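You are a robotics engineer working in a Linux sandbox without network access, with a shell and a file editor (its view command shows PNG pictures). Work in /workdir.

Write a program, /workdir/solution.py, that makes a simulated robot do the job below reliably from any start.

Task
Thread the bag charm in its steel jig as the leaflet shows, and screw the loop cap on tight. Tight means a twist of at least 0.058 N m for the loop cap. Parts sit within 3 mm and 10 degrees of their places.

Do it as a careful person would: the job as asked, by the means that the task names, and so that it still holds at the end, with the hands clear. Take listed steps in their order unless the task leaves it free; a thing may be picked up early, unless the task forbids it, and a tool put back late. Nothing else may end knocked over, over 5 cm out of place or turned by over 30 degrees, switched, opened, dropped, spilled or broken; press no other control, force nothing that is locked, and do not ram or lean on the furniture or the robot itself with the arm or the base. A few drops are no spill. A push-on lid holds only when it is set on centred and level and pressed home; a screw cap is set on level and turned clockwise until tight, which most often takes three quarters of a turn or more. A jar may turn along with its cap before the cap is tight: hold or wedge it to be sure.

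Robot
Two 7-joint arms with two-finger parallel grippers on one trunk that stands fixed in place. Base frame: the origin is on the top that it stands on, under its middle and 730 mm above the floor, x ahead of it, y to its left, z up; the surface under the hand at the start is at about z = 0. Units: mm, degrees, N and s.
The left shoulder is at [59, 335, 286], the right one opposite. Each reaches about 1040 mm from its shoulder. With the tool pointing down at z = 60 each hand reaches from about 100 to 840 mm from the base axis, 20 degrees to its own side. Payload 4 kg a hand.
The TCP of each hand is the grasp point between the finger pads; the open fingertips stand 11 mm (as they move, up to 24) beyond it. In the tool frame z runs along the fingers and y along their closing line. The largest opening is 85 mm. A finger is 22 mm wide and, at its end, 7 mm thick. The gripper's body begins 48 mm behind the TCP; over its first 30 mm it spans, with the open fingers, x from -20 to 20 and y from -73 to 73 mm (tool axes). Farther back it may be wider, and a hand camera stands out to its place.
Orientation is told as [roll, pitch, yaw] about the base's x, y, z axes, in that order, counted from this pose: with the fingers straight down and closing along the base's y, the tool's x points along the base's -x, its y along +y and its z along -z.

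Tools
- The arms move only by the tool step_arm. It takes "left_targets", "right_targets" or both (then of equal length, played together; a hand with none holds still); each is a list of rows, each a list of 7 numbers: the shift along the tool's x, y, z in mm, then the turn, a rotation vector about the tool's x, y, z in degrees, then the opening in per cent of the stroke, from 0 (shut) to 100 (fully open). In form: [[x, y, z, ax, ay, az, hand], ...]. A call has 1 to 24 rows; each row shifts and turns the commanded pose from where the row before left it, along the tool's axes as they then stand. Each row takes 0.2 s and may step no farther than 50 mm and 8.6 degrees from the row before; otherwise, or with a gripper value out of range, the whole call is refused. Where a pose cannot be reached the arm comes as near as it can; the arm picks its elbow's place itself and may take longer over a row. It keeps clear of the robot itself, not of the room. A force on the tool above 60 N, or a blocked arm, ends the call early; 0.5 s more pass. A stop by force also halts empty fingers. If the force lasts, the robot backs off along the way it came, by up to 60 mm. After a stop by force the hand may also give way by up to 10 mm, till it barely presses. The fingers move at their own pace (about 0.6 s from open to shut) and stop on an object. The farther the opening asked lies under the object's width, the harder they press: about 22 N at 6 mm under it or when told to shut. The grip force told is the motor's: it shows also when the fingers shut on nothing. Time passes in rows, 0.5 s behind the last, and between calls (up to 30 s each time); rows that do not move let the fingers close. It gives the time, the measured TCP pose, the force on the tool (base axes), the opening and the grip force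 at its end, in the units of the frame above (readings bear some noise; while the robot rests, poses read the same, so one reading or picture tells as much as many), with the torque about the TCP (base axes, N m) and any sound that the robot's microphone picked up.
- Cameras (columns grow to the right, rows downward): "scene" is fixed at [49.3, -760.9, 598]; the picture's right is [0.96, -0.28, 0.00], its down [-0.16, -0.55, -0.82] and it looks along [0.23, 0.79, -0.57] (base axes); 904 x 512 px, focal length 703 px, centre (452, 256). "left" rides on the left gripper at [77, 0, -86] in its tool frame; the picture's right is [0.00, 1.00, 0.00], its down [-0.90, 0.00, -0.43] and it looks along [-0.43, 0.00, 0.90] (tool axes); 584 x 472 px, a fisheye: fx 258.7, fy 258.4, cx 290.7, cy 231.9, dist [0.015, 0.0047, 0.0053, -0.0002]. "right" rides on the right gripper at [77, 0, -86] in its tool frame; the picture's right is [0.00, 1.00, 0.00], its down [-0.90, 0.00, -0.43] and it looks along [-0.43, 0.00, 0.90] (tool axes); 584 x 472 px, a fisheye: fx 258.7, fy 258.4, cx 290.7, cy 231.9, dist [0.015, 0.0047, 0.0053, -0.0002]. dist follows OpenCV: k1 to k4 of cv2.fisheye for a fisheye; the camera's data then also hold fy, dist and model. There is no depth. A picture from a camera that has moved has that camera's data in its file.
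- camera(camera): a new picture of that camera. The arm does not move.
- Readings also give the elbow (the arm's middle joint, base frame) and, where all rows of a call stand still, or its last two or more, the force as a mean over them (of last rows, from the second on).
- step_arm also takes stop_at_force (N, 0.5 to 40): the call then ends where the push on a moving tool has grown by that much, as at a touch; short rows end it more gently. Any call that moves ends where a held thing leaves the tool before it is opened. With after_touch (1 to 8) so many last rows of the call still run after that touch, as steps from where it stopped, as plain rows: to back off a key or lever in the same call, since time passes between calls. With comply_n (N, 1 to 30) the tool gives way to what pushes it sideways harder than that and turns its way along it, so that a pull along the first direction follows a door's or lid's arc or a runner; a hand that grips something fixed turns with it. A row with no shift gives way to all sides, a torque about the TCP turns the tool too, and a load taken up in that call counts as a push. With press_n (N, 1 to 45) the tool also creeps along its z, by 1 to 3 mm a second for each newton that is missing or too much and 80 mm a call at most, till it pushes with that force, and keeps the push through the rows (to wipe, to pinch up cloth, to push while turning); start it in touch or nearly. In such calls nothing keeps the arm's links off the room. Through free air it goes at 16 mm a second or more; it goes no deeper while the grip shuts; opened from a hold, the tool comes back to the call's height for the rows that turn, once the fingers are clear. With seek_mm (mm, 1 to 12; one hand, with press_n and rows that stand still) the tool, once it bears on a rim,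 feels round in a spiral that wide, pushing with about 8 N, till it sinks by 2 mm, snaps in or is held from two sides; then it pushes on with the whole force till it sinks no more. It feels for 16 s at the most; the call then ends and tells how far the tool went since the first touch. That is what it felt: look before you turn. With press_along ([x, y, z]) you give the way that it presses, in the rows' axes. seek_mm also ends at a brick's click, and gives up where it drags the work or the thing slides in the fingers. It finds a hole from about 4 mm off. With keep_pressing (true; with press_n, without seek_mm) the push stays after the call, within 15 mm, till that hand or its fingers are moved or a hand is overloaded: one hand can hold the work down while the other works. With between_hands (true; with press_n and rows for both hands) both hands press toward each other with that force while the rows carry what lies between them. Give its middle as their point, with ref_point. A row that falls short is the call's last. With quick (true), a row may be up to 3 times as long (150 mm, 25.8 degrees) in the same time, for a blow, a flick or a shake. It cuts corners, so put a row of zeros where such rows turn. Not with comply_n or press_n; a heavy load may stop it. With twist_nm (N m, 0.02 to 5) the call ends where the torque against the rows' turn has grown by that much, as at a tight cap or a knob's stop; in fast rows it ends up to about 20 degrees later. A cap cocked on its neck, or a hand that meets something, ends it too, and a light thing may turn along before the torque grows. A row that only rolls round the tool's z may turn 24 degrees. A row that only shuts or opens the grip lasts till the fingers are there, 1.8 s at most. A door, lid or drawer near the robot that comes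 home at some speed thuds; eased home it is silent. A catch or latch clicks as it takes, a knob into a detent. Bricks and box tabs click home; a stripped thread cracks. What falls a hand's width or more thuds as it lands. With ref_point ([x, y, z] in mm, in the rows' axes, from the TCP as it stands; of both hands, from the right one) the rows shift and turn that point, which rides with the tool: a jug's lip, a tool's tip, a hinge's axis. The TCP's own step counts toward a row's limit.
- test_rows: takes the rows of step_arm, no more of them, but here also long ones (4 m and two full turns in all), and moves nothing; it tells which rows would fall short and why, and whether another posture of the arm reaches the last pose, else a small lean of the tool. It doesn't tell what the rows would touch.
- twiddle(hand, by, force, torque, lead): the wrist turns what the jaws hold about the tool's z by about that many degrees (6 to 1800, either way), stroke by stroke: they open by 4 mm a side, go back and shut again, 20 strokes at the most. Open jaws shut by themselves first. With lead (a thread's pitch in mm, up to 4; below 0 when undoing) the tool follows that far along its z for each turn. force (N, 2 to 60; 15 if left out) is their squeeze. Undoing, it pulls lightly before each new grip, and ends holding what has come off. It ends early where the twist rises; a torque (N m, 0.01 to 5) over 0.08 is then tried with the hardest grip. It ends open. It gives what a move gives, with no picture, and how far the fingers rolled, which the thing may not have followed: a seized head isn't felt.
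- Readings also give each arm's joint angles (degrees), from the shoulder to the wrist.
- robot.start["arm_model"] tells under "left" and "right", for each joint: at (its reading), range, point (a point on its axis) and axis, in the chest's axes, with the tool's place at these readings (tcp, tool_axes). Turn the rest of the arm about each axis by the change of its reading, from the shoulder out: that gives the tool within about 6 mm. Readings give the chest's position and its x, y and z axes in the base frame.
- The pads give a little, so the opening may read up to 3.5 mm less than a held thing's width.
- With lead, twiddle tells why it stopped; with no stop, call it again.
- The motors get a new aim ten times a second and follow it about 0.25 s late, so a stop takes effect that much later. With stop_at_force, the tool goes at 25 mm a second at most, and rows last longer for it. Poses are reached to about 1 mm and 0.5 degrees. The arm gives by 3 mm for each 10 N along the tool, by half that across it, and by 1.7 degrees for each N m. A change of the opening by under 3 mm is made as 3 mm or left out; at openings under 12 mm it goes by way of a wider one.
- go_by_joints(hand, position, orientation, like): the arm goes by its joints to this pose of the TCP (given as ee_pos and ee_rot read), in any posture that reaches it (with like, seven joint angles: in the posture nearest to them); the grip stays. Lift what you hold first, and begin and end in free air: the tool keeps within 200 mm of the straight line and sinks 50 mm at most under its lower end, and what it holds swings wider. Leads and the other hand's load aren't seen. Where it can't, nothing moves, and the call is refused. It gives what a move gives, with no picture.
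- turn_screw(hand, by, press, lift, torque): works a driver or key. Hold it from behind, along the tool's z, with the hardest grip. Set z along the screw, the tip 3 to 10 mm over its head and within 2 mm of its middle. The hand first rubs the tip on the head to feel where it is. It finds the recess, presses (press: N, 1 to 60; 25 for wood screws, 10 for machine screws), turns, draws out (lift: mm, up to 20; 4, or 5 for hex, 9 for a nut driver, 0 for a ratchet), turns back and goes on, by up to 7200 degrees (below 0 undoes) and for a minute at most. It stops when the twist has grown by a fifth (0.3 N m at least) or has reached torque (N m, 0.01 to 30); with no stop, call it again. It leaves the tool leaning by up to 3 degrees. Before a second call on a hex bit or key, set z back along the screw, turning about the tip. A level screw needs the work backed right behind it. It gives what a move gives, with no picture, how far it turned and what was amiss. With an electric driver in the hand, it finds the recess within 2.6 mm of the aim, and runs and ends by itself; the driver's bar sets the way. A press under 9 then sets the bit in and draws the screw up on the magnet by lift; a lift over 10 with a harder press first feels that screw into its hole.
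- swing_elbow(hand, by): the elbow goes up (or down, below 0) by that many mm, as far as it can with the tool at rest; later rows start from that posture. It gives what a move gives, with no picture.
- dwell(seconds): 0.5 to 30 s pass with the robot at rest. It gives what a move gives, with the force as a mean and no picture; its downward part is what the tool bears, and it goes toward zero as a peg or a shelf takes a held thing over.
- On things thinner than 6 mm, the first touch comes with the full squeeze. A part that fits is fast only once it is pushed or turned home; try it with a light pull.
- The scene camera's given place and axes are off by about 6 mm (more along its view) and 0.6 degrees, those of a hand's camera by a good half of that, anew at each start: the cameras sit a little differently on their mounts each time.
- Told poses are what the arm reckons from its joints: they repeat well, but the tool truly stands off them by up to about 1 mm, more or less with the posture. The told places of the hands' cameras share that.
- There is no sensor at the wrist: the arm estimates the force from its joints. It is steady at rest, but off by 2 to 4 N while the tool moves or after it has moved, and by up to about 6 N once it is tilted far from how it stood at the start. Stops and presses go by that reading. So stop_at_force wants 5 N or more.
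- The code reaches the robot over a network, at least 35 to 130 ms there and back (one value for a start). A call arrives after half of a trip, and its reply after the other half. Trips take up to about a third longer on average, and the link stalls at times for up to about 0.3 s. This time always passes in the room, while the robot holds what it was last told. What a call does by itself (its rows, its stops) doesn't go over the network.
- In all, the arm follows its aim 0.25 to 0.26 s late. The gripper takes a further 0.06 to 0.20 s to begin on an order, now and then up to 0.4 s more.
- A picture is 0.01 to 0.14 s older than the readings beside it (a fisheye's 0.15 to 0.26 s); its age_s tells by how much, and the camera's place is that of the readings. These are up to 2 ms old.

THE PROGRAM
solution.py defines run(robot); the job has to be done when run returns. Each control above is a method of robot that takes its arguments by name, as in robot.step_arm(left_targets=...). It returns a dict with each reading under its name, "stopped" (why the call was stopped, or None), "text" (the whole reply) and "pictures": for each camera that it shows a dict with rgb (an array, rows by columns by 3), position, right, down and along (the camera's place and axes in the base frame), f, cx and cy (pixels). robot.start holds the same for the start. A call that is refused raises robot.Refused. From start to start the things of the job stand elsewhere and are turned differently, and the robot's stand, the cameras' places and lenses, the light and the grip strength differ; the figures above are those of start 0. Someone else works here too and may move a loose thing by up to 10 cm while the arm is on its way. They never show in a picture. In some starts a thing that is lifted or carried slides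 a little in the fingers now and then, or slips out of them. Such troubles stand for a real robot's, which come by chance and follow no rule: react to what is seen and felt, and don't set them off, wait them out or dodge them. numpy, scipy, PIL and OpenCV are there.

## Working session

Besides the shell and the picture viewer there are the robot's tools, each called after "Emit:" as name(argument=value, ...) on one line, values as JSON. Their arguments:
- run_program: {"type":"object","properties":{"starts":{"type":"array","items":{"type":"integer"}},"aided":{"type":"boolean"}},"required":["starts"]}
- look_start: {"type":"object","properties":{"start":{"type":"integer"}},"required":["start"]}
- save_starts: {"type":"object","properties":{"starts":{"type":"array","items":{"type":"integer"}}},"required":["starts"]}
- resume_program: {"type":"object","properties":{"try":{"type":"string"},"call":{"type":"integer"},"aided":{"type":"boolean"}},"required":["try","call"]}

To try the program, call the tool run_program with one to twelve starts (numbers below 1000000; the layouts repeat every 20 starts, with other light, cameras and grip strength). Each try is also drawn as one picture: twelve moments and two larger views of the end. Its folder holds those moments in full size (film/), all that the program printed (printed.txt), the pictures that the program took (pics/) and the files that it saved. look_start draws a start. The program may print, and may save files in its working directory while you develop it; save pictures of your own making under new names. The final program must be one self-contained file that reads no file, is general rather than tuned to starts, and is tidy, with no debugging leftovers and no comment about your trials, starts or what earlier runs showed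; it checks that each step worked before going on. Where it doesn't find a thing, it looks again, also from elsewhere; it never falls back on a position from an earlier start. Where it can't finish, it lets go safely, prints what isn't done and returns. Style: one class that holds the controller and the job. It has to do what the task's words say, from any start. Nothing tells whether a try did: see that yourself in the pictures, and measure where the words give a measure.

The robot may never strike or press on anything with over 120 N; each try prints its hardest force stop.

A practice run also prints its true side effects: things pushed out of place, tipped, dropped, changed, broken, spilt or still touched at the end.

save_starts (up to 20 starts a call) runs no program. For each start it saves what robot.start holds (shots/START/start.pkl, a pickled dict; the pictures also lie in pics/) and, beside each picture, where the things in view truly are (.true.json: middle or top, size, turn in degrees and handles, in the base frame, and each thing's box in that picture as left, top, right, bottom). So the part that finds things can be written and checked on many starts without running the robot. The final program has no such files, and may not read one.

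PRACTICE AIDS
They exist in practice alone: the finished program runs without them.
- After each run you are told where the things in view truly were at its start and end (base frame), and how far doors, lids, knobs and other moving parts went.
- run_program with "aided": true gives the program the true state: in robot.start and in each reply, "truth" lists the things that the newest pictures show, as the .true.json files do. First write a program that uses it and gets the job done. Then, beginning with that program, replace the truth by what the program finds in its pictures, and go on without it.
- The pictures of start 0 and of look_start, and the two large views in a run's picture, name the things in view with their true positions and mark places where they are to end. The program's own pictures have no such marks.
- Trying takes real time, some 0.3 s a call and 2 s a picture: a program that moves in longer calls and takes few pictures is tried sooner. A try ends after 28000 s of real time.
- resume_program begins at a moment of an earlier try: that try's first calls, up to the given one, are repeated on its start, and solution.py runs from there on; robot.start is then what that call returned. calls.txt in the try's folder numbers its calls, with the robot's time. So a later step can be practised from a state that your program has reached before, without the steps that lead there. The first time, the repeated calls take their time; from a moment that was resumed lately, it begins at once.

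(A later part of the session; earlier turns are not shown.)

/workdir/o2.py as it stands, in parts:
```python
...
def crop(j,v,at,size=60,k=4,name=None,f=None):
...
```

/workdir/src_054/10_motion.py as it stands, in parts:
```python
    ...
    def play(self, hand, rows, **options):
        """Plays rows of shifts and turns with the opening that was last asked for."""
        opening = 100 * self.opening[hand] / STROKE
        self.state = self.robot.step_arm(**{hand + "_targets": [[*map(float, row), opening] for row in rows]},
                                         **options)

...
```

```bash
cd /workdir && sed -n 1270,1660p solution.py
```

```text
        self.take_up(hand, BAR, held, 45)
        self.bar = None
        return hand, held

    def nudge(self, name, thing, stroke):
        """Pushes a part along with shut fingertips."""
        hand, ahead = stroke.hand, stroke.axes[:, 2]
        self.set_grip(hand, 3)
        self.travel(hand, stroke.pos - 40 * ahead, stroke.axes)
        self.shift(hand, 20 * ahead)
        if not self.slide(hand, stroke.pos, step=3, stop_at_force=8):
            self.shift(hand, 1.5 * Z)
        if np.linalg.norm(self.pose(hand)[0] - stroke.pos) > 3.5:
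            raise Failed("something is in the way of the fingers")
        self.shift(hand, stroke.way, step=2, stop_at_force=9)
        self.shift(hand, -40 * ahead)
        self.forget(self.bulk(name, thing))
        self.note_place(hand, name, self.bulk(name, thing) + 0.7 * stroke.way)

    def note_place(self, hand, name, place):
        """Enters a part that has just been moved in the map."""
        self.last_seen[name] = place
        self.forget(place)
        for view in self.look(hand, place, Z, 180):
            self.remember(view)

    def pick(self, name, thing, grasp):
        """Takes up a loose part and gives its pose in the tool; with a shaky grasp, only drags it into the open."""
        hand, axes = grasp.hand, grasp.axes
        self.set_grip(hand, grasp.gap)
        self.travel(hand, grasp.pos - 30 * axes[:, 2], axes)
        view = self.snap(hand)
        seen = self.refit(name, [view], thing, [0.5 * X, 0.5 * Y], [1.5 * Z], behind_fingers=False)
        if seen.mark < 0.75 * PARTS[name].contrast or np.linalg.norm(seen.pos - thing.pos) > 4.5:
            # The part may have been moved. If it is found at the same place again, only this view of it is poor.
            seen, doubted, self.doubted = thing, self.doubted, thing.pos
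            if np.linalg.norm(thing.pos - doubted) > 3:
                self.remember(view)
                raise Failed("it is not to be seen where it lay")
        goal = seen.pos - axes @ grasp.seat
        self.slide(hand, goal - 20 * axes[:, 2])
        self.slide(hand, goal, step=3, stop_at_force=8)
        if np.linalg.norm(self.pose(hand)[0] - goal) > 2.5:
            raise Failed("something is in the way of the fingers")
        self.set_grip(hand, 0)
        if grasp.cost > SHAKY:
            self.shift(hand, grasp.way + Z, step=3, stop_at_force=9)
            self.let_go(hand, grasp.gap)
            self.note_place(hand, name, self.bulk(name, seen) + grasp.way)
            return None
        if not -3.5 < self.gap(hand) - grasp.width < 2:
            raise Failed("the fingers have not closed on it squarely")
        pos, axes = self.pose(hand)
        held = Record(pos=(seen.pos - pos) @ axes * (1, 0, 1), axes=grasp.axes.T @ thing.axes)
        self.take_up(hand, name, held, 25)
        self.forget(self.bulk(name, seen))
        return held

    def fit_held(self, name, views, held):
        """Corrects how a part sits in the fingers, and checks that it is the right one and the right way up."""
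        pos, axes = views[0].tool
        views = [Record(**{**vars(views[0]), "tones": view.tones}) for view in views]
        across = axes @ unit(np.cross(Y, LENS - self.bulk(name, held)))
        shape = PARTS[name].shape
        turns = 4 * axes.T if shape == "ball" else [{"bar": 1.0, "cap": 0.3}.get(shape, 2.5) * axes[:, 1]]
        guess = Record(pos=pos + axes @ held.pos, axes=axes @ held.axes)
        found = self.refit(name, views, guess, [1.3 * across], turns, behind_fingers=name == BAR)
        if (found.mark < 1.1 * PARTS[name].contrast or np.linalg.norm(found.pos - guess.pos) > 6.5
                or found.axes[:, 2] @ guess.axes[:, 2] < np.cos(np.radians(15))):
            raise Failed("it has shifted in the fingers")
        held.pos, held.axes = (found.pos - pos) @ axes, axes.T @ found.axes
        # Any metal can look grey from close by, so only another true colour speaks against a part.
        share = {colour: self.share_of(colour, views, self.bulk(name, found)) for colour in HUES}
        strongest = max(share[colour] for colour in HUES if colour != "aluminium")
        if name != BAR and strongest > share[PARTS[name].colour] + 0.25:
            raise Failed("the fingers hold some other part")
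        if shape == "cube" and not PARTS[name].reversible:
            upright, inverted = self.match(self.outline(name), views, np.array([found.pos] * 2),
                                           found.axes @ [np.eye(3), DOWN], behind_fingers=False)
            if inverted > upright + 0.03:
                held.axes, self.inverted = held.axes @ DOWN, True
                raise Failed("its letter is upside down")

    def set_down(self, hand, name, held):
        """Lays a held part on a free place."""
        for pos, axes in self.best_set_down(hand, name, held, self.pose(hand)[0])[1]:
            with suppress(OutOfReach):
                self.travel(hand, pos + 25 * Z, axes)
                break
        else:
            raise Failed("there is no place to lay it down")
        self.keep_hold(hand)
        self.slide(hand, pos, step=3, stop_at_force=6)
        self.let_go(hand)
        self.note_place(hand, name, pos + axes @ self.bulk(name, held))

    def let_go(self, hand, gap=None):
        """Opens the fingers and draws them back."""
        self.set_grip(hand, gap or min(self.gap(hand) + 14, STROKE))
        self.load[hand] = EMPTY
        self.shift(hand, -35 * self.aim[hand][1][:, 2])

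    def find_mate(self, name, views):
        """The jig's slot for the bar, the bar's tip for any other part."""
        self.fit_jig(views)
        if name == BAR:
            return self.jig.pos + JIG_TOP * Z
        bar = self.fit_bar(views, self.jig.pos + SLOT_FLOOR * Z)
        if bar.mark < 0.6:
            raise Failed("the bar's tip is not to be seen")
        return bar.pos + BAR_LENGTH * bar.axes[:, 2]

    def insert(self, hand, name, held):
        """Sets a held part on the bar's tip, or the bar in the slot, looking anew after a few misses."""
        part, axes = PARTS[name], self.best_delivery(hand, name, held)[1]
        high = self.jig.pos + ((JIG_TOP if name == BAR else SLOT_FLOOR + BAR_LENGTH) + part.height / 2 + 25) * Z
        for tries in (1, 4, 12):
            views = self.sight_bar(hand, high - axes @ held.pos, axes)
            self.keep_hold(hand)
            mate = self.find_mate(name, views)
            self.fit_held(name, views, held)
            hole = axes @ held.axes[:, 2]
            slant = np.degrees(np.cross(hole * np.sign(hole[2]), Z))
            if np.linalg.norm(slant) > {"ball": 6, "bar": 1.5}.get(part.shape, 10):
                axes = turn(slant, 1.0) @ axes
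                self.slide(hand, high - axes @ held.pos, axes)
            place = mate + part.height / 2 * (axes @ held.axes[:, 2] if name == BAR else Z)
            if name == CAP and tries == 1:
                # The cap sinks in so little that the height of a miss has to be felt first.
                if self.peck(hand, name, held, place + 4.5 * unit(axes[:, 1] * (1, 1, 0)), (4, 8)) is None:
                    return
            elif self.feel_in(hand, name, held, place, tries):
                return
            self.shift(hand, 20 * Z)
        raise Failed("it does not go in")

    def deliver(self, hand, name, held):
        """Takes a held part down to its seat, as far as the hand can follow, and lets it go."""
        try:
            self.insert(hand, name, held)
        except Failed:
            self.keep_hold(hand)
            self.set_down(hand, name, held)
            raise
        part, (pos, axes) = PARTS[name], self.aim[hand]
        upright, height = -axes[2, 2], (pos + axes @ held.pos)[2]
        place = self.seat_on_bar(name) + (1 + 7 * np.hypot(*axes[:2, 2])) * Z
        if name != BAR:
            place[2] = max(place[2], SLOT_FLOOR + BAR_LENGTH - (held.pos[2] - PALM - 3) / upright)
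        place[2] = height if name == CAP else min(place[2], height)
        for _ in range(3):
            if self.slide(hand, place - axes @ held.pos, step=4, stop_at_force=8):
                break
        self.set_grip(hand, max(part.width + 14, 28))
        self.load[hand] = EMPTY
        self.slide(hand, np.array([*self.aim[hand][0][:2], SLOT_FLOOR + BAR_LENGTH + 38 + 20 * upright]))

    def seated(self, hand, name):
        """Whether a part is seen at its seat, from one side or another."""
        guess = Record(pos=self.seat_on_bar(name) + 3 * (name == CAP) * Z, axes=self.jig.axes)
        turns = {BAR: [X, Y], CAP: [40 * Z]}.get(name, [5 * Z])
        for aside in (0.5, 1.5, -0.5):
            views = self.look(hand, guess.pos, unit((-0.6, aside * SIDE[hand], 1)), 200)
            if views:
                found = self.refit(name, views, guess, [0.8 * X, 0.8 * Y, 0.3 * Z], turns, behind_fingers=False)
                if self.shows(name, views, found) and np.linalg.norm(found.pos - guess.pos) < guess.pos[2] / 22:
                    return True
        return False

    def fetch(self, name, mishaps):
        """Takes up a loose part and gives the hand and its pose in the tool, or pushes it out of a tight spot."""
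        thing, hand = self.locate(name)
        # A standing cube's letter is hard to read: what was read in the fingers holds until it lies on its side.
        self.inverted &= abs(thing.axes[2, 2]) > 0.9
        if self.inverted and thing.axes[2, 2] > 0:
            thing.axes = thing.axes @ DOWN
        grasp = self.plan_pick(name, thing, [hand], mishaps)
        if grasp.cost > 3 or mishaps:
            self.park(hand)
            grasp = self.plan_pick(name, thing, HANDS, mishaps)
        for_a_change = mishaps > (0 if grasp.cost > SHAKY else 2) and self.random.random() < 0.4
        if np.isinf(grasp.cost) or (grasp.cost > SHAKY) != for_a_change:
            stroke = self.plan_nudge(name, thing, mishaps)
            if np.isfinite(stroke.cost):
                self.nudge(name, thing, stroke)
                return None, None
        if np.isinf(grasp.cost):
            raise Failed("there is no room for the fingers")
        return grasp.hand, self.pick(name, thing, grasp)

    def advance(self, name, mishaps):
        """Takes a part a step on: out of a tight spot, onto another side, or to its seat."""
        hand, held = self.draw_bar() if name == BAR and self.bar else self.fetch(name, mishaps)
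        if not held:
            return
        direct = self.best_delivery(hand, name, held)[0]
        if direct > DETOUR and direct >= self.best_set_down(hand, name, held, self.pose(hand)[0])[0]:
            self.set_down(hand, name, held)
            return
        try:
            self.deliver(hand, name, held)
        except Failed:
            if np.linalg.norm((self.pose(hand)[0] - self.jig.pos)[:2]) > 35:
                self.bar = self.bar or self.bar_in_holder()
                raise
            self.let_go(hand)
        self.bar = self.bar_in_jig()
        if not self.seated(hand, name):
            self.bar = None if name == BAR else self.bar
            raise Failed("it is not in its place")
        self.done.append(name)

    def thread(self, name):
        """Puts the next part in its place, trying anew after each mishap."""
        mishaps = 0
        for _ in range(40):
            try:
                self.advance(name, mishaps)
            except Failed as mishap:
                print(f"{name}: {mishap}")
                mishaps += 1
                self.clear_hands()
                self.renew_map()
            if name in self.done:
                return
        raise Failed(f"the {name} could not be threaded")

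    def square_cubes(self, hand):
        """The cubes spin freely on the bar: lines up their letters by shutting the fingers round all three."""
        width = PARTS[TOP_CUBE].width
        self.park(self.other(hand))
        for yaw in (90, 0):
            self.over_bar(hand, yaw)
            self.fit_jig([self.snap(hand)])
            above = self.aim[hand][0]
            if self.slide(hand, self.jig.pos + (SLOT_FLOOR + BAR_LENGTH + PALM + 5) * Z, step=5, stop_at_force=8):
                self.set_grip(hand, width)
            flush = self.gap(hand) < width + 1.2
            self.set_grip(hand, 40)
            self.slide(hand, above)
            if flush:
                return
        raise Failed("the cubes could not be lined up")

    def clear_hands(self):
        """Takes the hands off whatever they hold or touch."""
        for hand in HANDS:
            if self.pose(hand)[0][2] < 200:
                self.let_go(hand)
            self.load[hand] = EMPTY

    def hold_jig(self, hand):
        """Presses the jig's plate straight down with shut fingers, from the hand's own side."""
        axes = np.array([turn(Z, swing * SIDE[hand]) @ turn(Y, lean) @ turn(Z, roll) @ DOWN
                         for swing in range(30, 130, 10) for lean, roll in ((62.0, 0.0), (50.0, 90.0), (50.0, 270.0))])
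        pos = self.jig.pos + self.jig.axes @ (15, 27 * SIDE[hand], PLATE_TOP + 9) - PAD_END * axes[:, :, 2]
        cost = self.rate_poses(hand, pos - 5 * Z, axes, 0, fingers=False) + 2 * abs(axes[:, 2, 1])
        self.set_grip(hand, 3)
        self.travel(hand, *self.easiest(hand, pos + 18 * Z, axes, cost))
        self.shift(hand, -8 * Z, step=2)
        free = self.feel(hand)[:3]
        self.shift(hand, -18 * Z, step=1, stop_at_force=6)
        for _ in range(8):
            excess = self.feel(hand)[:3] - free - 15 * Z
            if np.linalg.norm(excess * (1, 1, 0.5)) < 1.5:
                break
            self.shift(hand, 0.3 * excess, step=1)
        if excess[2] < -8:
            raise Failed("the fingers have not met the jig")

    def over_bar(self, hand, yaw, swing=0):
        """Takes the open fingers over the bar, with a yaw from which the wrist can turn clockwise by the swing."""
        above = [self.jig.pos + (CAP_GRIP + 40) * Z] * 2
        axes = self.jig.axes @ turn(Z, yaw + np.array([0, 180.0])) @ DOWN
        midway = self.postures(hand, above, axes)[0][:, 6] + SIDE[hand] * swing / 2
        self.set_grip(hand, 40)
        pos, axes = self.easiest(hand, above, axes, abs(midway) / 10)
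        self.travel(hand, pos, axes)
        return axes

    def see_cap(self, views):
        """The yaw of the cap's loop against the jig, and how far the cap leans off the jig's middle."""
        guess = Record(pos=self.jig.pos + (SLOT_FLOOR + BAR_LENGTH - 0.5) * Z, axes=self.jig.axes)
        cap = self.refit(CAP, views, guess, [2 * X, 2 * Y, 0.3 * Z], [40 * Z], count=5000, behind_fingers=False)
        if cap.mark < 0.7:
            raise Failed("the cap is not on the bar")
        return heading(cap.axes[:, 0] @ self.jig.axes), (cap.pos - self.jig.pos) * (1, 1, 0)

    def spin_cap(self, hand):
        """Runs the cap down its thread by its body, until it resists or no longer follows the fingers."""
        axes, grip, last = self.over_bar(hand, 90, 135), self.jig.pos + CAP_GRIP * Z, None
        self.slide(hand, grip, step=4, stop_at_force=8)
        for stroke in range(20):
            self.state = self.robot.twiddle(hand=hand, by=135, lead=PITCH, torque=0.07)
            resists = "twist" in (self.state["stopped"] or "")
            self.hop(hand, grip, axes, self.postures(hand, grip, axes)[0][0])
            yaw = self.see_cap([self.snap(hand)])[0] if resists or stroke >= 10 else None
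            if None not in (yaw, last) and abs((yaw - last + 90) % 180 - 90) < 15 or resists and stroke >= 10:
                self.shift(hand, 40 * Z)
                return
            last = yaw
        raise Failed("the cap does not take its thread")

    def twist_cap(self, hand):
        """Gives the cap its last twist by the loop, if it can be in line with the tag, while the jig is held."""
        yaw = self.see_cap(self.sight_bar(hand, *self.aim[hand]))[0]
        self.park(hand)
        self.hold_jig(self.other(hand))
        axes = self.over_bar(hand, yaw, 90)
        self.fit_jig([self.snap(hand)])
        loop = self.jig.pos + LOOP_GRIP * Z
        self.slide(hand, loop, step=4, stop_at_force=8)
        self.set_grip(hand, 0)
        if not 2 < self.gap(hand) < 9:
            raise Failed("the fingers have missed the cap's loop")
        slack, thickness = self.feel(hand)[5], self.gap(hand)
        in_line = (yaw - 88) % 180
        for angle in np.arange(in_line if 38 < in_line < 80 else 45, 100, 9):
            self.slide(hand, loop, turn(Z, -angle) @ axes)
            if self.feel(hand)[5] - slack > TIGHT or self.gap(hand) > thickness + 0.35:
                break
        else:
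            raise Failed("the cap does not get tight")
        self.slide(hand, loop, turn(Z, 4 - angle) @ axes)
        self.let_go(hand)
        self.shift(self.other(hand), 20 * Z)

    def tighten_cap(self, hand):
        """Screws the cap down and twists it tight, trying anew after a mishap."""
        for _ in range(3):
            try:
                self.park(self.other(hand))
                self.spin_cap(hand)
                self.twist_cap(hand)
                return
            except Failed as mishap:
                print(f"{CAP}: {mishap}")
                self.clear_hands()
        raise Failed("the cap could not be tightened")

    def straighten_bar(self, hand):
        """The tag has play in its slot: sets the bar upright by shutting the fingers round the cap."""
        self.park(hand)
        self.park(self.other(hand))
        self.over_bar(hand, 90)
        for _ in range(4):
            views = self.sight_bar(hand, *self.aim[hand])
            self.fit_jig(views)
            lean = self.see_cap(views)[1]
            if np.linalg.norm(lean) < 1.8:
                return
            self.over_bar(hand, 90 * (abs(lean[0]) > abs(lean[1])))
            self.slide(hand, self.jig.pos + CAP_GRIP * Z - 0.15 * np.clip(lean, -5, 5), step=4, stop_at_force=8)
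            self.set_grip(hand, PARTS[CAP].width + 1)
            self.let_go(hand)
        raise Failed("the bar may still lean a little")

    @staticmethod
    def touch_up(step, hand):
        """Makes a correction that the rest of the job does not depend on."""
        try:
            step(hand)
        except Failed as problem:
            print(f"Left as it is: {problem}.")

    def work(self):
        """Does the whole job, or as much of it as can be done, and leaves the hands clear."""
        try:
            self.survey()
            hand = "left" if self.jig.pos[1] > 0 else "right"
            for name in PARTS:
                self.thread(name)
                if name == TOP_CUBE:
                    self.touch_up(self.square_cubes, hand)
            self.tighten_cap(hand)
            self.touch_up(self.straighten_bar, hand)
            print("The charm is threaded and its cap is tight.")
        except (Failed, Lost, self.robot.Refused) as problem:
            undone = [f"placing the {name}" for name in PARTS if name not in self.done] + ["tightening the cap"]
            print(f"Stopped, because {problem}. Not done: {', '.join(undone)}.")
            self.clear_hands()
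        for hand in sorted(HANDS, key=lambda hand: -self.pose(hand)[0][2]):
            with suppress(Failed):
                self.park(hand)


def run(robot):
    CharmJob(robot).work()
```

```bash
cd /workdir && ls runs | tail -15; ls runs/054* | head -40; cat rep.py; d=$(ls -d runs/054*170* 2>/dev/null | head -1); echo $d; ls $d; cat $d/printed.txt; head -5 $d/calls.txt
```

```text
053_start153
053_start160
053_start168
054_start162
054_start163
054_start164
054_start165
054_start166
054_start169
054_start170
054_start171
054_start172
054_start174
054_start187
054_start188
runs/054_start162:
calls.txt
film
film.png
pics
printed.txt
solution.py

runs/054_start163:
calls.txt
film
film.png
pics
printed.txt
solution.py

runs/054_start164:
calls.txt
film
film.png
pics
printed.txt
solution.py

runs/054_start165:
calls.txt
film
film.png
pics
printed.txt
solution.py

runs/054_start166:
calls.txt
film
film.png
pics
printed.txt
solution.py

import sys,re,glob
def c(l):
    l=re.sub(r'\[ +','[',l); l=re.sub(' +',' ',l); return l.replace('array(','').replace('. ',' ').replace('.]',']').replace(' ]',']').replace('; the commanded pose is now the measured one','').rstrip()
for d in sorted(glob.glob(f'runs/{sys.argv[1]}*'),key=lambda d:int(d.split('start')[1])):
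    L=open(d+'/log.txt').read().splitlines(); print('#',d[5:],c(L[-1]),'OK' if L[-2].startswith('The charm') or 'because enough' in L[-2] else 'FAIL'); last=None; n=0
    for l in L[:-1]:
        keep=not re.match(r'\d+ \d+ ',l) and 'twiddle' not in l and 'STOP' not in l or 'SETDOWN' in l or 'NUDGE' in l or ('pecks' in l and l.count('[')>2) or 'shows seated False' in l
        if keep and not l.startswith(('  File','    ','The charm')):
            l=c(l)
            if 'pecks' in l: l=l[:l.index('pecks')]+'pecks x%d last %s'%(l.count('['),l[l.rindex('['):])
            if l!=last and n<int(sys.argv[2] if sys.argv[2:] else 12): print('   ',l[:190]); n+=1
            last=l
runs/054_start170
calls.txt
film
film.png
pics
printed.txt
solution.py
charm bar: it does not go in
charm bar: it does not stand in its holder
charm bar: the part has slipped from the fingers
aluminium cube: it is not in its place
The charm is threaded and its cap is tight.
1 7.6 s go_by_joints
2 14.6 s go_by_joints
3 15.7 s dwell
4 15.8 s camera
5 16.9 s dwell
```

```bash
cd /workdir && for d in runs/054_*; do echo "== $d $(wc -l < $d/calls.txt) calls, $(tail -1 $d/calls.txt)"; cat $d/printed.txt; done; sed -n 1,200p runs/054_start170/calls.txt | awk '{printf "%s:%s:%s ", $1,$2,$4} END {print ""}' | sed 's/go_by_joints/G/g; s/step_arm/S/g; s/dwell/D/g; s/camera/C/g' ; ls runs/054_start170/pics | head -60 | tr '\n' ' '
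```

```text
== runs/054_start162 445 calls, 445 1062.3 s go_by_joints
The charm is threaded and its cap is tight.
== runs/054_start163 465 calls, 465 1089.5 s go_by_joints
The charm is threaded and its cap is tight.
== runs/054_start164 408 calls, 408 963.2 s go_by_joints
The charm is threaded and its cap is tight.
== runs/054_start165 519 calls, 519 1266.8 s go_by_joints
The charm is threaded and its cap is tight.
== runs/054_start166 433 calls, 433 1051.6 s go_by_joints
The charm is threaded and its cap is tight.
== runs/054_start169 484 calls, 484 1142.2 s go_by_joints
The charm is threaded and its cap is tight.
== runs/054_start170 790 calls, 790 1867.0 s go_by_joints
charm bar: it does not go in
charm bar: it does not stand in its holder
charm bar: the part has slipped from the fingers
aluminium cube: it is not in its place
The charm is threaded and its cap is tight.
== runs/054_start171 479 calls, 479 1130.1 s go_by_joints
The charm is threaded and its cap is tight.
== runs/054_start172 424 calls, 424 1004.9 s go_by_joints
The charm is threaded and its cap is tight.
== runs/054_start174 495 calls, 495 1145.5 s go_by_joints
pink bead: it is not to be seen where it lay
The charm is threaded and its cap is tight.
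== runs/054_start187 537 calls, 537 1259.4 s go_by_joints
aluminium cube: the part has slipped from the fingers
The charm is threaded and its cap is tight.
== runs/054_start188 476 calls, 476 1164.2 s go_by_joints
The charm is threaded and its cap is tight.
1:7.6:G 2:14.6:G 3:15.7:D 4:15.8:C 5:16.9:D 6:16.9:C 7:19.9:G 8:21.0:D 9:21.1:C 10:26.8:G 11:27.9:D 12:27.9:C 13:38.0:G 14:39.1:D 15:39.2:C 16:52.3:G 17:53.4:D 18:53.5:C 19:60.3:G 20:63.1:G 21:64.2:D 22:64.3:C 23:70.1:G 24:71.2:D 25:71.3:C 26:83.3:G 27:84.4:D 28:84.5:C 29:98.2:G 30:99.2:D 31:99.3:C 32:103.5:S 33:106.8:G 34:107.9:D 35:108.0:C 36:109.8:G 37:110.8:D 38:110.9:C 39:112.2:G 40:114.8:S 41:115.9:S 42:117.7:S 43:119.3:G 44:120.4:D 45:120.5:C 46:122.0:G 47:123.0:D 48:123.2:C 49:124.4:G 50:125.7:S 51:128.8:S 52:129.6:S 53:130.6:S 54:131.8:G 55:132.9:D 56:132.9:C 57:134.5:G 58:135.6:D 59:135.6:C 60:136.8:G 61:138.1:S 62:141.6:S 63:142.6:S 64:143.4:S 65:145.6:S 66:146.4:S 67:147.2:S 68:149.8:S 69:150.8:S 70:151.6:S 71:153.8:S 72:154.6:S 73:155.6:S 74:156.8:G 75:157.8:D 76:157.9:C 77:159.4:G 78:160.5:D 79:160.6:C 80:161.8:G 81:163.1:S 82:166.9:S 83:167.9:S 84:168.7:S 85:171.0:S 86:171.8:S 87:172.5:S 88:175.3:S 89:176.3:S 90:177.1:S 91:179.1:S 92:180.1:S 93:180.9:S 94:183.2:S 95:183.9:S 96:184.7:S 97:187.2:S 98:188.0:S 99:188.7:S 100:191.7:S 101:192.6:S 102:193.4:S 103:195.8:S 104:196.5:S 105:197.3:S 106:199.8:S 107:200.8:S 108:201.6:S 109:203.7:S 110:204.5:S 111:205.3:S 112:208.1:S 113:209.1:S 114:209.8:S 115:212.3:S 116:213.1:S 117:214.1:S 118:218.5:G 119:220.5:S 120:221.7:S 121:223.1:S 122:224.7:G 123:226.1:S 124:227.2:D 125:227.3:C 126:228.2:S 127:229.6:S 128:236.2:G 129:238.9:G 130:240.0:D 131:240.1:C 132:245.7:G 133:246.8:D 134:246.8:C 135:256.9:G 136:258.0:D 137:258.2:C 138:271.3:G 139:272.4:D 140:272.5:C 141:279.4:G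 142:282.2:G 143:283.3:D 144:283.4:C 145:289.2:G 146:290.3:D 147:290.4:C 148:302.5:G 149:303.6:D 150:303.6:C 151:317.3:G 152:318.4:D 153:318.5:C 154:320.8:S 155:324.1:G 156:325.2:D 157:325.3:C 158:327.1:G 159:328.1:D 160:328.2:C 161:329.5:G 162:330.5:S 163:331.9:S 164:336.0:G 165:338.7:G 166:339.8:D 167:339.9:C 168:345.6:G 169:346.7:D 170:346.8:C 171:356.8:G 172:357.9:D 173:358.0:C 174:371.2:G 175:372.3:D 176:372.4:C 177:379.2:G 178:382.0:G 179:383.2:S 180:384.3:D 181:384.4:C 182:390.3:G 183:391.4:D 184:391.4:C 185:403.4:G 186:404.5:D 187:404.6:C 188:418.2:G 189:419.3:D 190:419.4:C 191:424.5:G 192:425.5:D 193:425.6:C 194:431.2:G 195:432.3:D 196:432.4:C 197:441.5:G 198:442.6:D 199:442.6:C 200:447.2:G 
000_left.json 000_left.png 000_right.json 000_right.png 000_scene.json 000_scene.png 006_right.json 006_right.png 008_left.json 008_left.png 012_right.json 012_right.png 016_right.json 016_right.png 020_right.json 020_right.png 024_right.json 024_right.png 029_left.json 029_left.png 033_left.json 033_left.png 037_left.json 037_left.png 041_left.json 041_left.png 046_left.json 046_left.png 050_left.json 050_left.png 058_left.json 058_left.png 062_left.json 062_left.png 071_left.json 071_left.png 074_left.json 074_left.png 094_left.json 094_left.png 097_left.json 097_left.png 149_left.json 149_left.png 156_right.json 156_right.png 159_right.json 159_right.png 163_right.json 163_right.png 167_right.json 167_right.png 171_left.json 171_left.png 175_left.json 175_left.png 178_left.json 178_left.png 182_left.json 182_left.png 
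```

View /workdir/runs/054_start170/film.png

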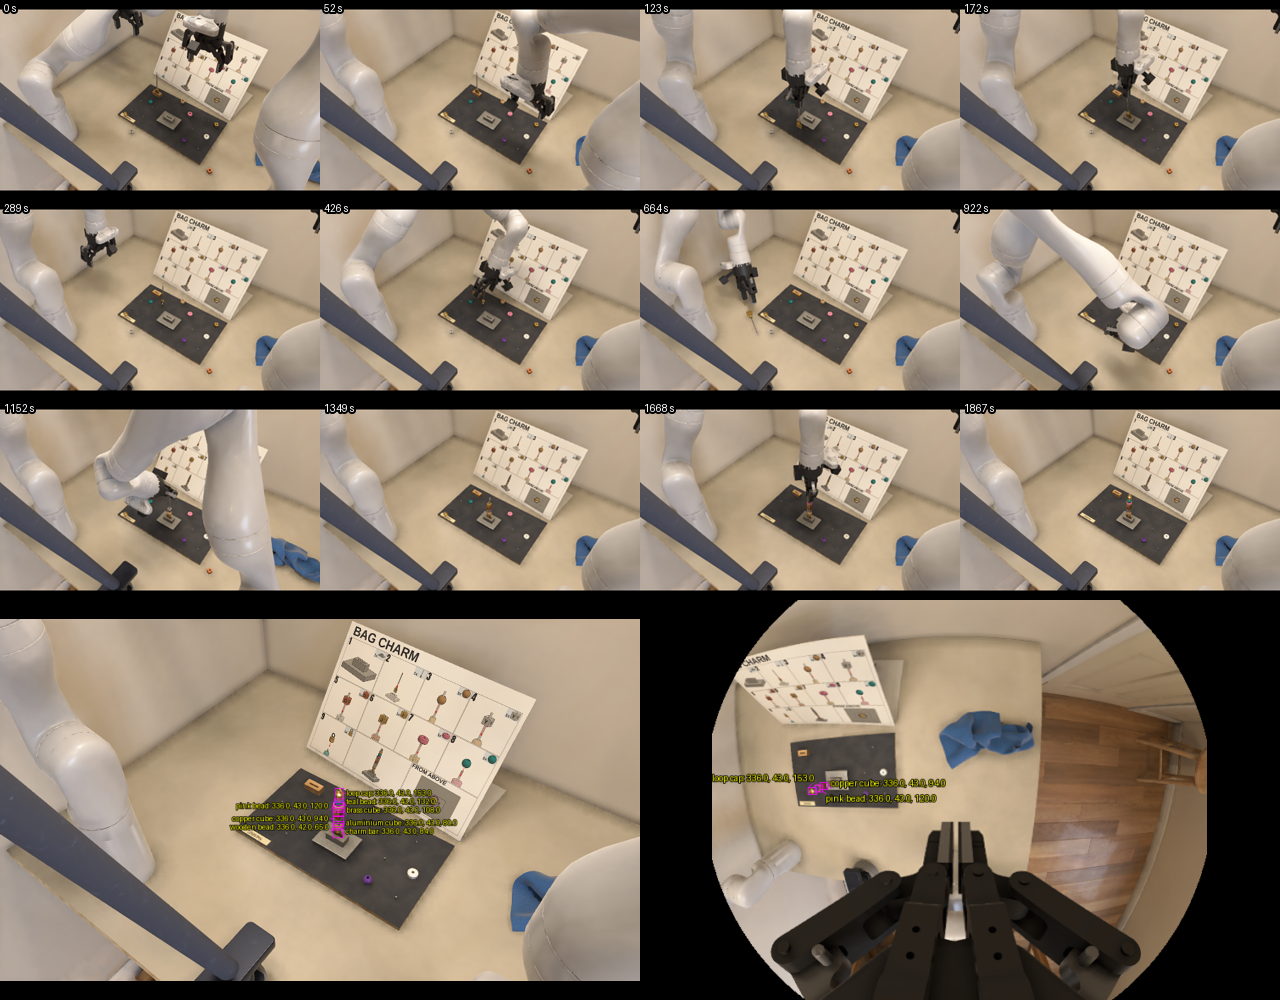

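```bash
cd /workdir && cat mk.sh; cat src/dev.py | head -150; grep -h -i "twist\|torque" runs/051_*/log.txt runs/047_*/log.txt 2>/dev/null | grep -v twiddle | head -40
```

```text
cd /workdir; cat src/[0-4]*.py src/dev.py > solution.py; python3 -m py_compile solution.py


import contextlib, pickle, time, traceback


class Spy:
    def __init__(self, robot):
        self.r = robot; self.start = robot.start; self.Refused = robot.Refused; self.T = {}; self.n = 0; self.fresh = set()
        self.upd(robot.start); self.last = robot.start; self.cpu = time.process_time()

    def why(self, kw):
        j, h = self.job, kw['hand']; q0 = j.joints(h); g = j.gap(h)
        B = j.arm_balls(h, np.linspace(q0, kw['like'], 60), np.concatenate([j.hand_balls(g), j.finger_balls(g)])); c = j.clearance(h, B)
        return 'stand %.0f column %.0f %.0f other %.0f' % (c[:, :11].min(), *c[:, -3:].min(0)) + ' %s %s %s' % (h, q0.round(), np.round(kw['like']))

    def upd(self, r):
        self.fresh = {t['name'] for t in r.get('truth') or []}
        for t in r.get('truth') or []: self.T[t['name']] = t

    def __getattr__(self, k):
        def call(**kw):
            cpu = time.process_time() - self.cpu
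            try: r = getattr(self.r, k)(**kw)
            except self.Refused as e: print('   REFUSED', self.n, self.why(kw)); raise
            self.n += 1; self.upd(r)
            if k == 'go_by_joints':
                key = kw['hand'] + '_joint angles'; dq = abs(np.subtract(r[key], self.last[key])).max(); dt = r['time_s'] - self.last['time_s'] - cpu
                if dt > dq / 20 + 2.7: print('   SLOW', self.n, '%.0f deg %.1f s' % (dq, dt), 'cpu %.1f' % cpu, self.why(kw))
            if 'left_joint angles' in r: self.last = r; self.cpu = time.process_time()
            if k == 'camera': self.pic = r
            st = r.get('stopped')
            if st and 'as much as was asked' not in st: print('   STOP', self.n, k, st[:120])
            if r.get('heard'): print('   HEARD', self.n, r['heard'])
            if k == 'twiddle' and st: print('   twiddle', self.n, [l for l in r['text'].splitlines() if not l.startswith(('left', 'right', 'chest', 'time'))], r[kw['hand'] + '_joint angles'])
            return r
        return call


class Dev(CharmJob):
    KEEP = True

    def log(self, *a):
        print('%d %.0f' % (self.robot.n, self.state['time_s']), *a)

    def tr(self, name):
        t = self.robot.T.get(name)
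        if not t: return None, ''
        c = np.array(t['centre']); y = np.radians(t['yaw'])
        if name == CAP and t['tilt'] < 45: c = c - 6 * Z
        return c, '%sT yaw %d tilt %d' % ('' if name in self.robot.fresh else 'old', t['yaw'], t['tilt'])

    def desc(self, name, f):
        c, s = self.tr(name)
        if name == CAP and c is not None and abs(f.axes[2, 2]) < 0.7: c = c - 6 * f.axes[:, 2]
        return '%s m %.2f tilt %.0f yaw %.0f err %s %s' % (f.pos, getattr(f, 'mark', 0), np.degrees(np.arccos(np.clip(f.axes[2, 2], -1, 1))), heading(f.axes[:, 0]), None if c is None else f.pos - c, s)

    def snap(self, hand):
        v = super().snap(hand); v.n = self.robot.n
        if self.KEEP:
            r = self.robot.pic; d = dict(r['pictures'][hand]); d['truth'] = r.get('truth'); d['cam'] = hand
            d['tag'] = [f.name for f in traceback.extract_stack() if f.name not in ('snap', 'look', '<listcomp>', 'wrapped')][-1]
            d['last'] = {k: x for k, x in self.state.items() if k not in ('pictures', 'truth')}
            d['job'] = {k: (vars(x) if isinstance(x, Record) else x) for k, x in vars(self).items() if k in ('lens', 'board', 'jig', 'bar', 'leaflet', 'table_hue', 'done', 'equations', 'aim', 'opening')}
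            d['rgb'] = cv2.imencode('.png', np.asarray(d['rgb']))[1]
            pickle.dump(d, open(f'p{v.n:04d}_{d["tag"]}.pkl', 'wb'))
        return v

    def survey(self):
        super().survey(); self.log('survey board', self.board.pos, 'jig', self.jig.pos, '%.2f' % self.jig.mark, [self.lens[h][6:8] for h in HANDS])

    def fit_part(self, name, views, near):
        f = super().fit_part(name, views, near); self.log('  fit', name, [v.n for v in views], self.desc(name, f)); return f

    def shows(self, name, views, found):
        ok = super().shows(name, views, found)
        self.log('  shows', traceback.extract_stack()[-2].name, ok, self.desc(name, found) if len(views) == 1 or not ok else ''); return ok

    def fit_bar(self, views, foot):
        f = super().fit_bar(views, foot); c, s = self.tr(BAR)
        self.log('  bar tip', (f.axes[:, 2] * 127)[:2], 'm %.2f' % f.mark, 'jig', self.jig.pos[:2], '%.1f' % heading(self.jig.axes[:, 0]), '%.2f' % self.jig.mark, c, s); return f

    def plan_pick(self, *a):
        t = time.time(); g = super().plan_pick(*a)
        self.log('  plan %.1f' % g.cost, *((g.hand, 'seat', g.seat, 'z', g.axes[:, 2], 'gap', g.gap) if np.isfinite(g.cost) else ()), '%.1fs' % (time.time() - t)); return g

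    def fit_held(self, name, views, held):
        if self.KEEP: pickle.dump((name, [v.n for v in views], vars(held)), open(f'h{views[0].n:04d}.pkl', 'wb'))
        real, held = held, Record(**vars(held))
        try: return super().fit_held(name, views, real)
        finally:
            c, s = self.tr(name); p, A = self.pose(views[0].hand); p0, A0 = views[0].tool; f = self.lastfit
            self.log('  held', held.pos, '->', (f.pos - p0) @ A0, 'turn', Rotation.from_matrix(A0.T @ f.axes @ held.axes.T).as_rotvec(degrees=True), 'm %.2f' % f.mark, 'true', None if c is None else (c - p) @ A, s)

    def nudge(self, name, thing, stroke):
        super().nudge(name, thing, stroke); self.log('  NUDGE', thing.pos, self.tr(name))

    def insert(self, hand, name, held):
        self.pecks = []
        try: return super().insert(hand, name, held)
        finally: self.log('  pecks', *self.pecks)

    peck_at = None

    def peck(self, hand, name, held, place, sinks):
        self.peck_at = self.mate * (1, 1, 0) + place * Z - self.aim[hand][1] @ held.pos
        try: return super().peck(hand, name, held, place, sinks)
        finally: self.peck_at = None

    def find_mate(self, *a):
        self.mate = super().find_mate(*a); return self.mate

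    def keep_hold(self, hand):
        if self.peck_at is not None: self.pecks.append(self.pose(hand)[0] - self.peck_at)
        super().keep_hold(hand)

    def set_down(self, hand, name, *a):
        super().set_down(hand, name, *a); self.log('  SETDOWN', self.tr(name), self.aim[hand][1][:, 2])

    def see_cap(self, views):
        r = super().see_cap(views); self.log('  cap yaw %.0f lean %s' % r, self.tr(CAP), 'jig', self.jig.pos, self.tr('beading jig')); return r

    def refit(self, name, views, *a, **k):
        f = self.lastfit = super().refit(name, views, *a, **k)
        if traceback.extract_stack()[-2].name == 'pick': self.log('  hover', self.desc(name, f))
        return f

    def feel(self, hand):
        r = super().feel(hand); self.log('  feel', hand, r[:3], r[5], self.gap(hand), self.pose(hand)[0]); return r

    def thread(self, name):
        self.log('==', name); super().thread(name)

    def tighten_cap(self, hand):
        self.log('== tighten', self.tr(CAP)); super().tighten_cap(hand); self.log('tight', self.tr(CAP))


def run(robot):
    np.set_printoptions(precision=1, suppress=True, linewidth=250)
    with open('log.txt', 'w', buffering=1) as f, contextlib.redirect_stdout(f):
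        j = Dev(Spy(robot)); j.robot.job = j; t = time.process_time()
        try: j.work()
        except Exception: traceback.print_exc(file=f)
        j.log('END cpu %.0f' % (time.process_time() - t))
```

```bash
cd /workdir && for d in runs/04[1-9]_* runs/05[0-3]_*; do [ -f $d/log.txt ] && grep -q "^[0-9]* [0-9]* tight " $d/log.txt && { echo -n "$d: "; grep "  feel" $d/log.txt | tail -3 | sed -E 's/.*feel (left|right) \[[^]]*\] ([-0-9.e]+) ([-0-9.]+) .*/\1 \2 \3/' | tr '\n' '|'; echo; }; done | tail -50
```

```text
(no output)
```

```bash
cd /workdir && python3 - <<'E'
from PIL import Image
d='runs/054_start170/pics/'
ns=['046','050','058','062','071','074','094','097']
W=Image.new('RGB',(4*400,2*500))
for i,n in enumerate(ns):
    im=Image.open(d+n+'_left.png').crop((170,110,410,410)).resize((400,500),Image.LANCZOS)
    W.paste(im,((i%4)*400,(i//4)*500))
W.save('v.png')
E
```

```text
(no output)
```

View /workdir/v.png

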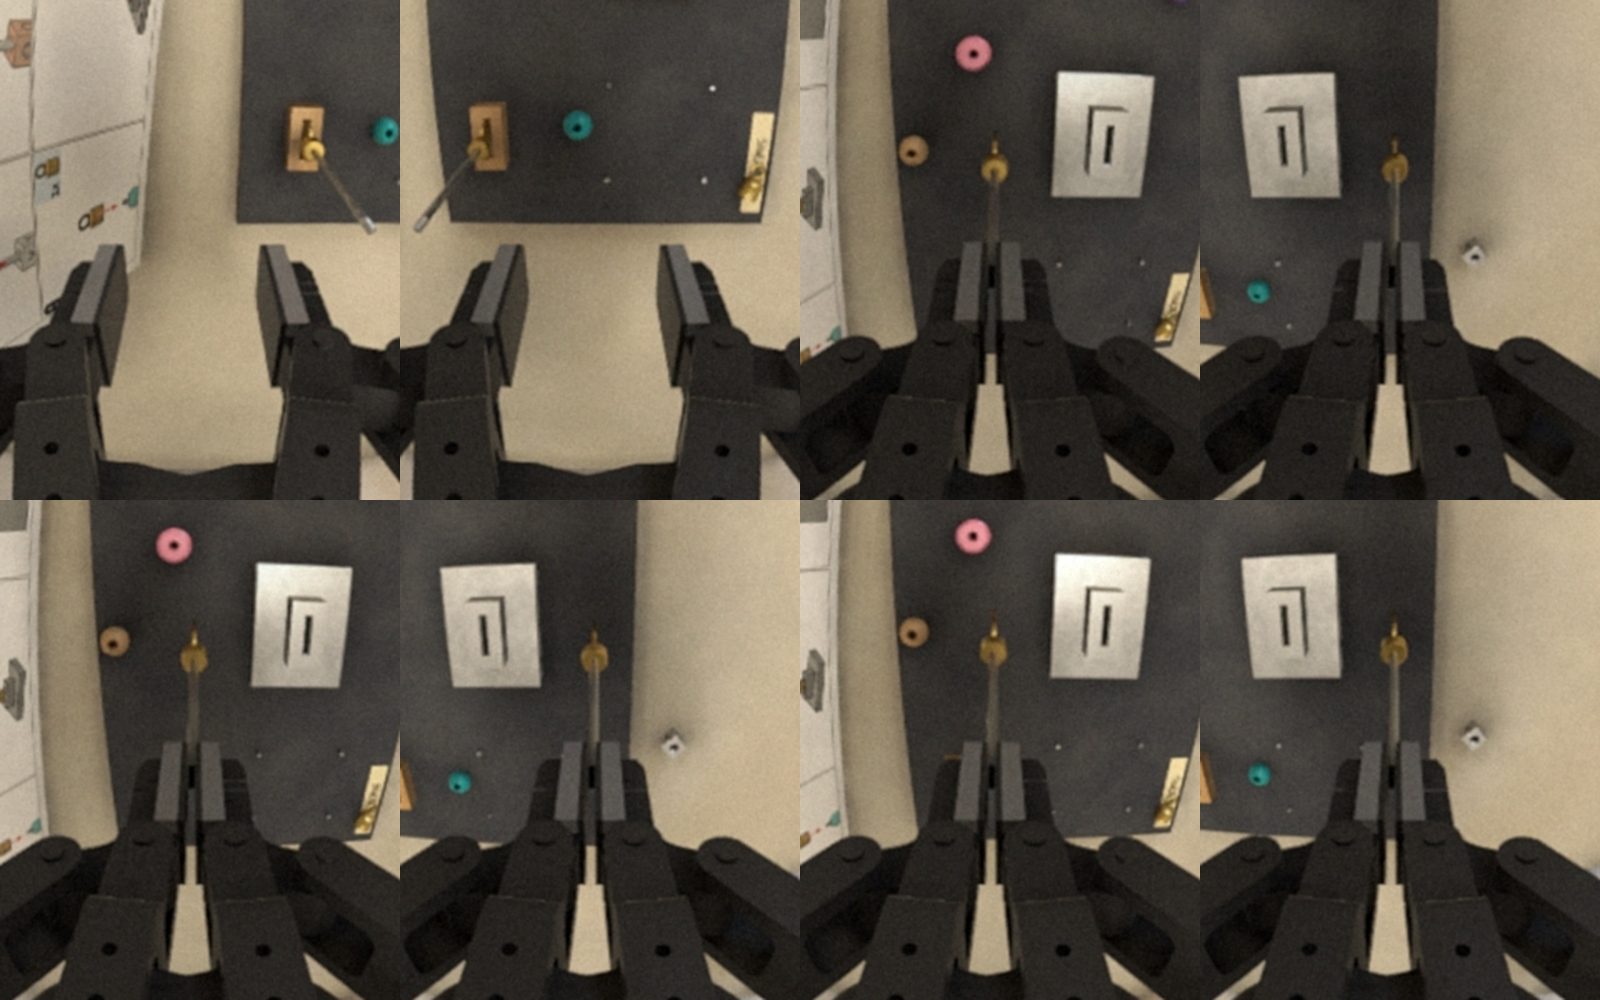

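```bash
cd /workdir && ls runs/*/log.txt | sed 's/_start.*//' | uniq -c | tr '\n' ' '; echo; for d in runs/*; do [ -f $d/log.txt ] && grep -q " tight (" $d/log.txt && grep -q "  feel" $d/log.txt && { echo -n "$d: "; grep "  feel" $d/log.txt | tail -3 | sed -E 's/.*feel (left|right) \[[^]]*\] ([-0-9.e]+) ([-0-9.]+) .*/\1 \2 \3/' | tr '\n' '|'; echo; }; done | tail -40 | cut -c1-160
```

```text
      1 runs/010       1 runs/011       1 runs/012       1 runs/013       2 runs/014       1 runs/015       1 runs/016       1 runs/017      10 runs/018      10 runs/019       2 runs/020       4 runs/021      10 runs/022       1 runs/023       6 runs/024       1 runs/025      10 runs/026       1 runs/027       1 runs/028       1 runs/029       1 runs/030      12 runs/031       1 runs/032       1 runs/033      12 runs/034       1 runs/035      12 runs/036       1 runs/037       3 runs/038       8 runs/039       8 runs/042       1 runs/043       4 runs/044       4 runs/045       4 runs/046       4 runs/048       2 runs/049       4 runs/052       3 runs/053 
runs/026_start22: left 0.08 4.0|left 0.14 4.3|left 0.2 4.3|
runs/026_start23: right 0.03 4.1|right 0.06 4.3|right 0.13 4.3|
runs/026_start29: left -0.12 3.6|right 0.19 4.0|right 0.23 4.4|
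runs/026_start31: right 0.05 4.4|left -0.08 4.0|left 0.08 4.0|
runs/026_start32: left -0.1 4.3|left -0.01 4.3|left 0.19 4.3|
runs/026_start33: left 0.23 4.8|right 0.01 3.9|right -0.03 4.5|
runs/031_start21: left -0.04 3.1|right 0.22 4.0|right 0.53 4.3|
runs/031_start24: right 0.12 4.0|right 0.29 4.3|right 0.35 4.3|
runs/031_start25: right 0.44 3.6|left 0.06 4.0|left 0.01 4.4|
runs/031_start27: right 0.22 2.3|left -0.02 4.2|left 0.08 4.2|
runs/031_start30: right -0.19 4.0|left 0.08 4.0|left 0.14 4.3|
runs/031_start34: right 0.01 3.1|left 0.19 3.8|left 0.15 5.9|
runs/031_start35: left 0.27 3.5|right -0.05 4.1|right 0.01 4.3|
runs/031_start36: left 0.02 3.6|right -0.08 4.0|right 0.06 4.4|
runs/031_start37: right 0.16 3.5|left 0.3 4.1|left 0.31 5.1|
runs/031_start38: right 0.12 4.0|right 0.16 4.0|right 0.19 4.3|
runs/031_start39: right -0.32 2.9|left 0.19 4.0|left 0.14 4.5|
runs/034_start40: left -0.09 4.7|right 0.01 4.0|right 0.23 4.3|
runs/034_start41: left -0.43 3.2|right 0.23 4.0|right 0.45 4.4|
runs/034_start42: right -0.03 3.1|left 0.08 4.0|left 0.19 4.3|
runs/034_start43: left 0.25 2.9|right -0.12 4.0|right -0.14 4.4|
runs/034_start44: left 0.19 4.0|right 0.08 4.0|right 0.18 4.5|
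runs/034_start45: right -0.35 3.2|left 0.09 3.9|left 0.23 4.8|
runs/034_start47: right -0.26 3.2|left 0.09 4.0|left 0.22 4.3|
runs/034_start48: right 0.29 4.8|left -0.06 4.1|left 0.1 4.8|
runs/034_start49: left 0.08 4.8|right 0.11 4.0|right 0.18 4.4|
runs/034_start50: right 0.35 5.2|left -0.11 4.0|left 0.24 4.4|
runs/034_start51: right -0.22 3.7|left -0.05 3.9|left 0.11 4.4|
runs/035_start46: right -0.34 2.8|left -0.05 4.0|left 0.22 4.5|
runs/036_start53: left -0.25 3.9|right -0.06 3.9|right 0.13 4.4|
runs/036_start54: right 0.04 2.8|left 0.18 4.0|left 0.29 4.4|
runs/036_start55: left 0.38 2.8|right 0.06 4.1|right 0.13 4.1|
runs/036_start56: left 0.14 3.2|right 0.02 4.0|right 0.17 4.4|
runs/036_start57: right 0.01 4.4|left 0.11 4.0|left 0.31 4.8|
runs/036_start58: left 0.3 4.8|right 0.07 3.9|right 0.2 3.9|
runs/036_start59: right 0.37 3.6|left 0.14 4.1|left 0.28 4.3|
runs/036_start60: left -0.01 3.6|right 0.18 3.9|right 0.25 4.8|
runs/036_start62: right -0.41 4.8|left 0.13 4.0|left 0.2 4.4|
runs/036_start63: left -0.05 2.9|right 0.09 3.8|right 0.27 4.5|
runs/036_start66: right 0.47 3.1|left 0.13 3.9|left 0.25 6.4|
```

```bash
cd /workdir && cat o2.py; echo ------; cat smoke.py; echo ------; cat runs/054_start170/pics/058_left.json; ls runs/054_start170/pics | grep -c png; ls runs/054_start170/pics | grep true | head -3; cat ed.py
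```

```text
import os,glob,pickle,numpy as np,cv2,sys,time
np.set_printoptions(precision=2,suppress=True,linewidth=220)
open('/workdir/_off.py','w').write(''.join(open(f).read() for f in sorted(glob.glob('/workdir/src/[0-4]*.py'))))
from _off import *
from cam import tile
class Replay:
    start=pickle.load(open('/workdir/shots/0/start.pkl','rb'))
    def dwell(s,seconds): return s.d['last']
    def camera(s,camera): return {'pictures':{camera:s.d}}
def files(run,pat='*'): return sorted(glob.glob(f'/workdir/runs/{run}/p[0-9]*_{pat}.pkl'))
def num(f): return int(os.path.basename(f)[1:5])
def at(run,n):
    return [f for f in files(run) if num(f)<=n][-1]
def view(j,f):
    d=pickle.load(open(f,'rb')); d['rgb']=cv2.imdecode(d['rgb'],1); j.robot.d=d
    v=j.snap(d['cam']); v.tag=d['tag']; v.rgb=d['rgb'][...,::-1].copy(); v.T={t['name']:t for t in d['truth'] or []}; v.n=num(f); v.d=d; return v
def job(run,n):
    j=CharmJob(Replay()); d=pickle.load(open(at(run,n),'rb'))
    for k,x in d['job'].items(): setattr(j,k,Record(**x) if k in ('board','jig','bar','leaflet') and x else x)
    j.state=d['last']
    if 'threaded' in d['job']: j.done=[BAR]+j.threaded
    if j.jig:
        j.lay_out_map(); j.remember(view(j,at(run,n)))
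    return j
def get(run,*ns):
    j=job(run,ns[-1]); return j,[view(j,at(run,n)) for n in ns]
def crop(j,v,at,size=60,k=4,name=None,f=None):
    m=j.project(v,np.asarray(at,float)); u,w=int(m[0])-size//2,int(m[1])-size//2
    im=cv2.getRectSubPix(v.rgb,(size,size),(u+size/2-.5,w+size/2-.5)); im=cv2.resize((255*(im/255)**.75).astype(np.uint8),None,fx=k,fy=k,interpolation=cv2.INTER_CUBIC)
    if f is not None:
        o=j.outline(name); s=unit((v.eye-f.pos-f.axes@o[:,:3].mean(0))@f.axes); e,wt=j.evidence(o,v,f.pos[None],f.axes[None],behind_fingers=False)
        P=f.pos+(o[:,:3]+unit(np.cross(o[:,3:6],s))*o[:,12:13])@f.axes.T
        for q,a in zip((j.project(v,P)-[u,w]+.5)*k-.5,wt[0]):
            if a>0.3 and 0<=q.min() and q.max()<size*k-1: im[int(round(q[1])),int(round(q[0]))]=(0,255,0)
    cv2.putText(im,str(v.n),(2,12),0,0.45,(0,255,255))
    return im
def fixleaf(j,run):
    fs=files(run)[:10]; k=job(run,num(files(run)[11])); k.find_leaflet([view(k,f) for f in fs]); j.leaflet=k.leaflet
def replay_map(run,upto):
    """The map as the job would have had it at that call, and the truth then."""
    j=job(run,num(files(run)[11])); fixleaf(j,run); j.lay_out_map(); T={}; prev=None
    for f in files(run):
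        if num(f)>upto: break
        v=view(j,f); T.update(v.T)
        if v.d['job']['jig']:
            for k in ('jig','bar'): x=v.d['job'][k]; setattr(j,k,Record(**x) if x else None)
            j.done=v.d['job']['done']; j.lens=v.d['job']['lens']
            if v.tag=='look_around' and prev!='look_around': j.fade_map(0.1)
        if v.tag=='note_place': pass
        if v.tag in ('survey','look_around','look_closely','note_place'): j.remember(v)
        prev=v.tag
    return j,T
------
"""Replays a saved survey through the current code, and checks names."""
from o2 import *
import ast,builtins,_off
src=open('solution.py').read(); t=ast.parse(src)
defs={n.name for n in ast.walk(t) if isinstance(n,ast.FunctionDef)}
sets={n.attr for n in ast.walk(t) if isinstance(n,ast.Attribute) and isinstance(n.ctx,ast.Store)}
print('unknown attrs',{n.attr for n in ast.walk(t) if isinstance(n,ast.Attribute) and isinstance(n.value,ast.Name) and n.value.id=='self'}-defs-sets)
stored={n.id for n in ast.walk(t) if isinstance(n,ast.Name) and isinstance(n.ctx,ast.Store)}|{n.arg for n in ast.walk(t) if isinstance(n,ast.arg)}|defs|set(dir(builtins))|set(dir(_off))|{n.name for n in ast.walk(t) if isinstance(n,ast.ExceptHandler)}
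print('unknown names',{n.id for n in ast.walk(t) if isinstance(n,ast.Name)}-stored)
run='036_start54'; fs=iter(files(run)); j=CharmJob(Replay()); snap=j.snap
def nxt(hand):
    d=pickle.load(open(next(fs),'rb')); d['rgb']=cv2.imdecode(d['rgb'],1); j.robot.d=d; return snap(hand)
j.snap=nxt; j.park=lambda h:None; j.look=lambda h,*a:[nxt(h)]
j.survey(); print('survey',j.board.pos,j.jig.pos,j.leaflet.pos,len(j.clutter()))
------
{"position": [401.3, -33.7, 270.8], "right": [-1.0, -0.0008, 0.0008], "down": [-0.0003, 0.9048, 0.4257], "along": [-0.0011, 0.4257, -0.9048], "f": 258.7, "cx": 290.7, "cy": 231.9, "fy": 258.4, "dist": [0.015, 0.0047, 0.0053, -0.0002], "model": "fisheye", "age_s": 0.222}154

def sub(f,a,b,n=1):
    f='/workdir/src/'+f; s=open(f).read(); assert s.count(a)>=1,(f,a); open(f,'w').write(s.replace(a,b) if n==0 else s.replace(a,b,n))
def between(f,a,b,new):
    f='/workdir/src/'+f; s=open(f).read(); i=s.index(a); k=s.index(b,i+1) if b else len(s); open(f,'w').write(s[:i]+new+s[k:])
H,M,S,F,D,P,J='00_head.py','10_motion.py','20_sight.py','21_fit.py','22_find.py','30_plan.py','40_job.py'
```

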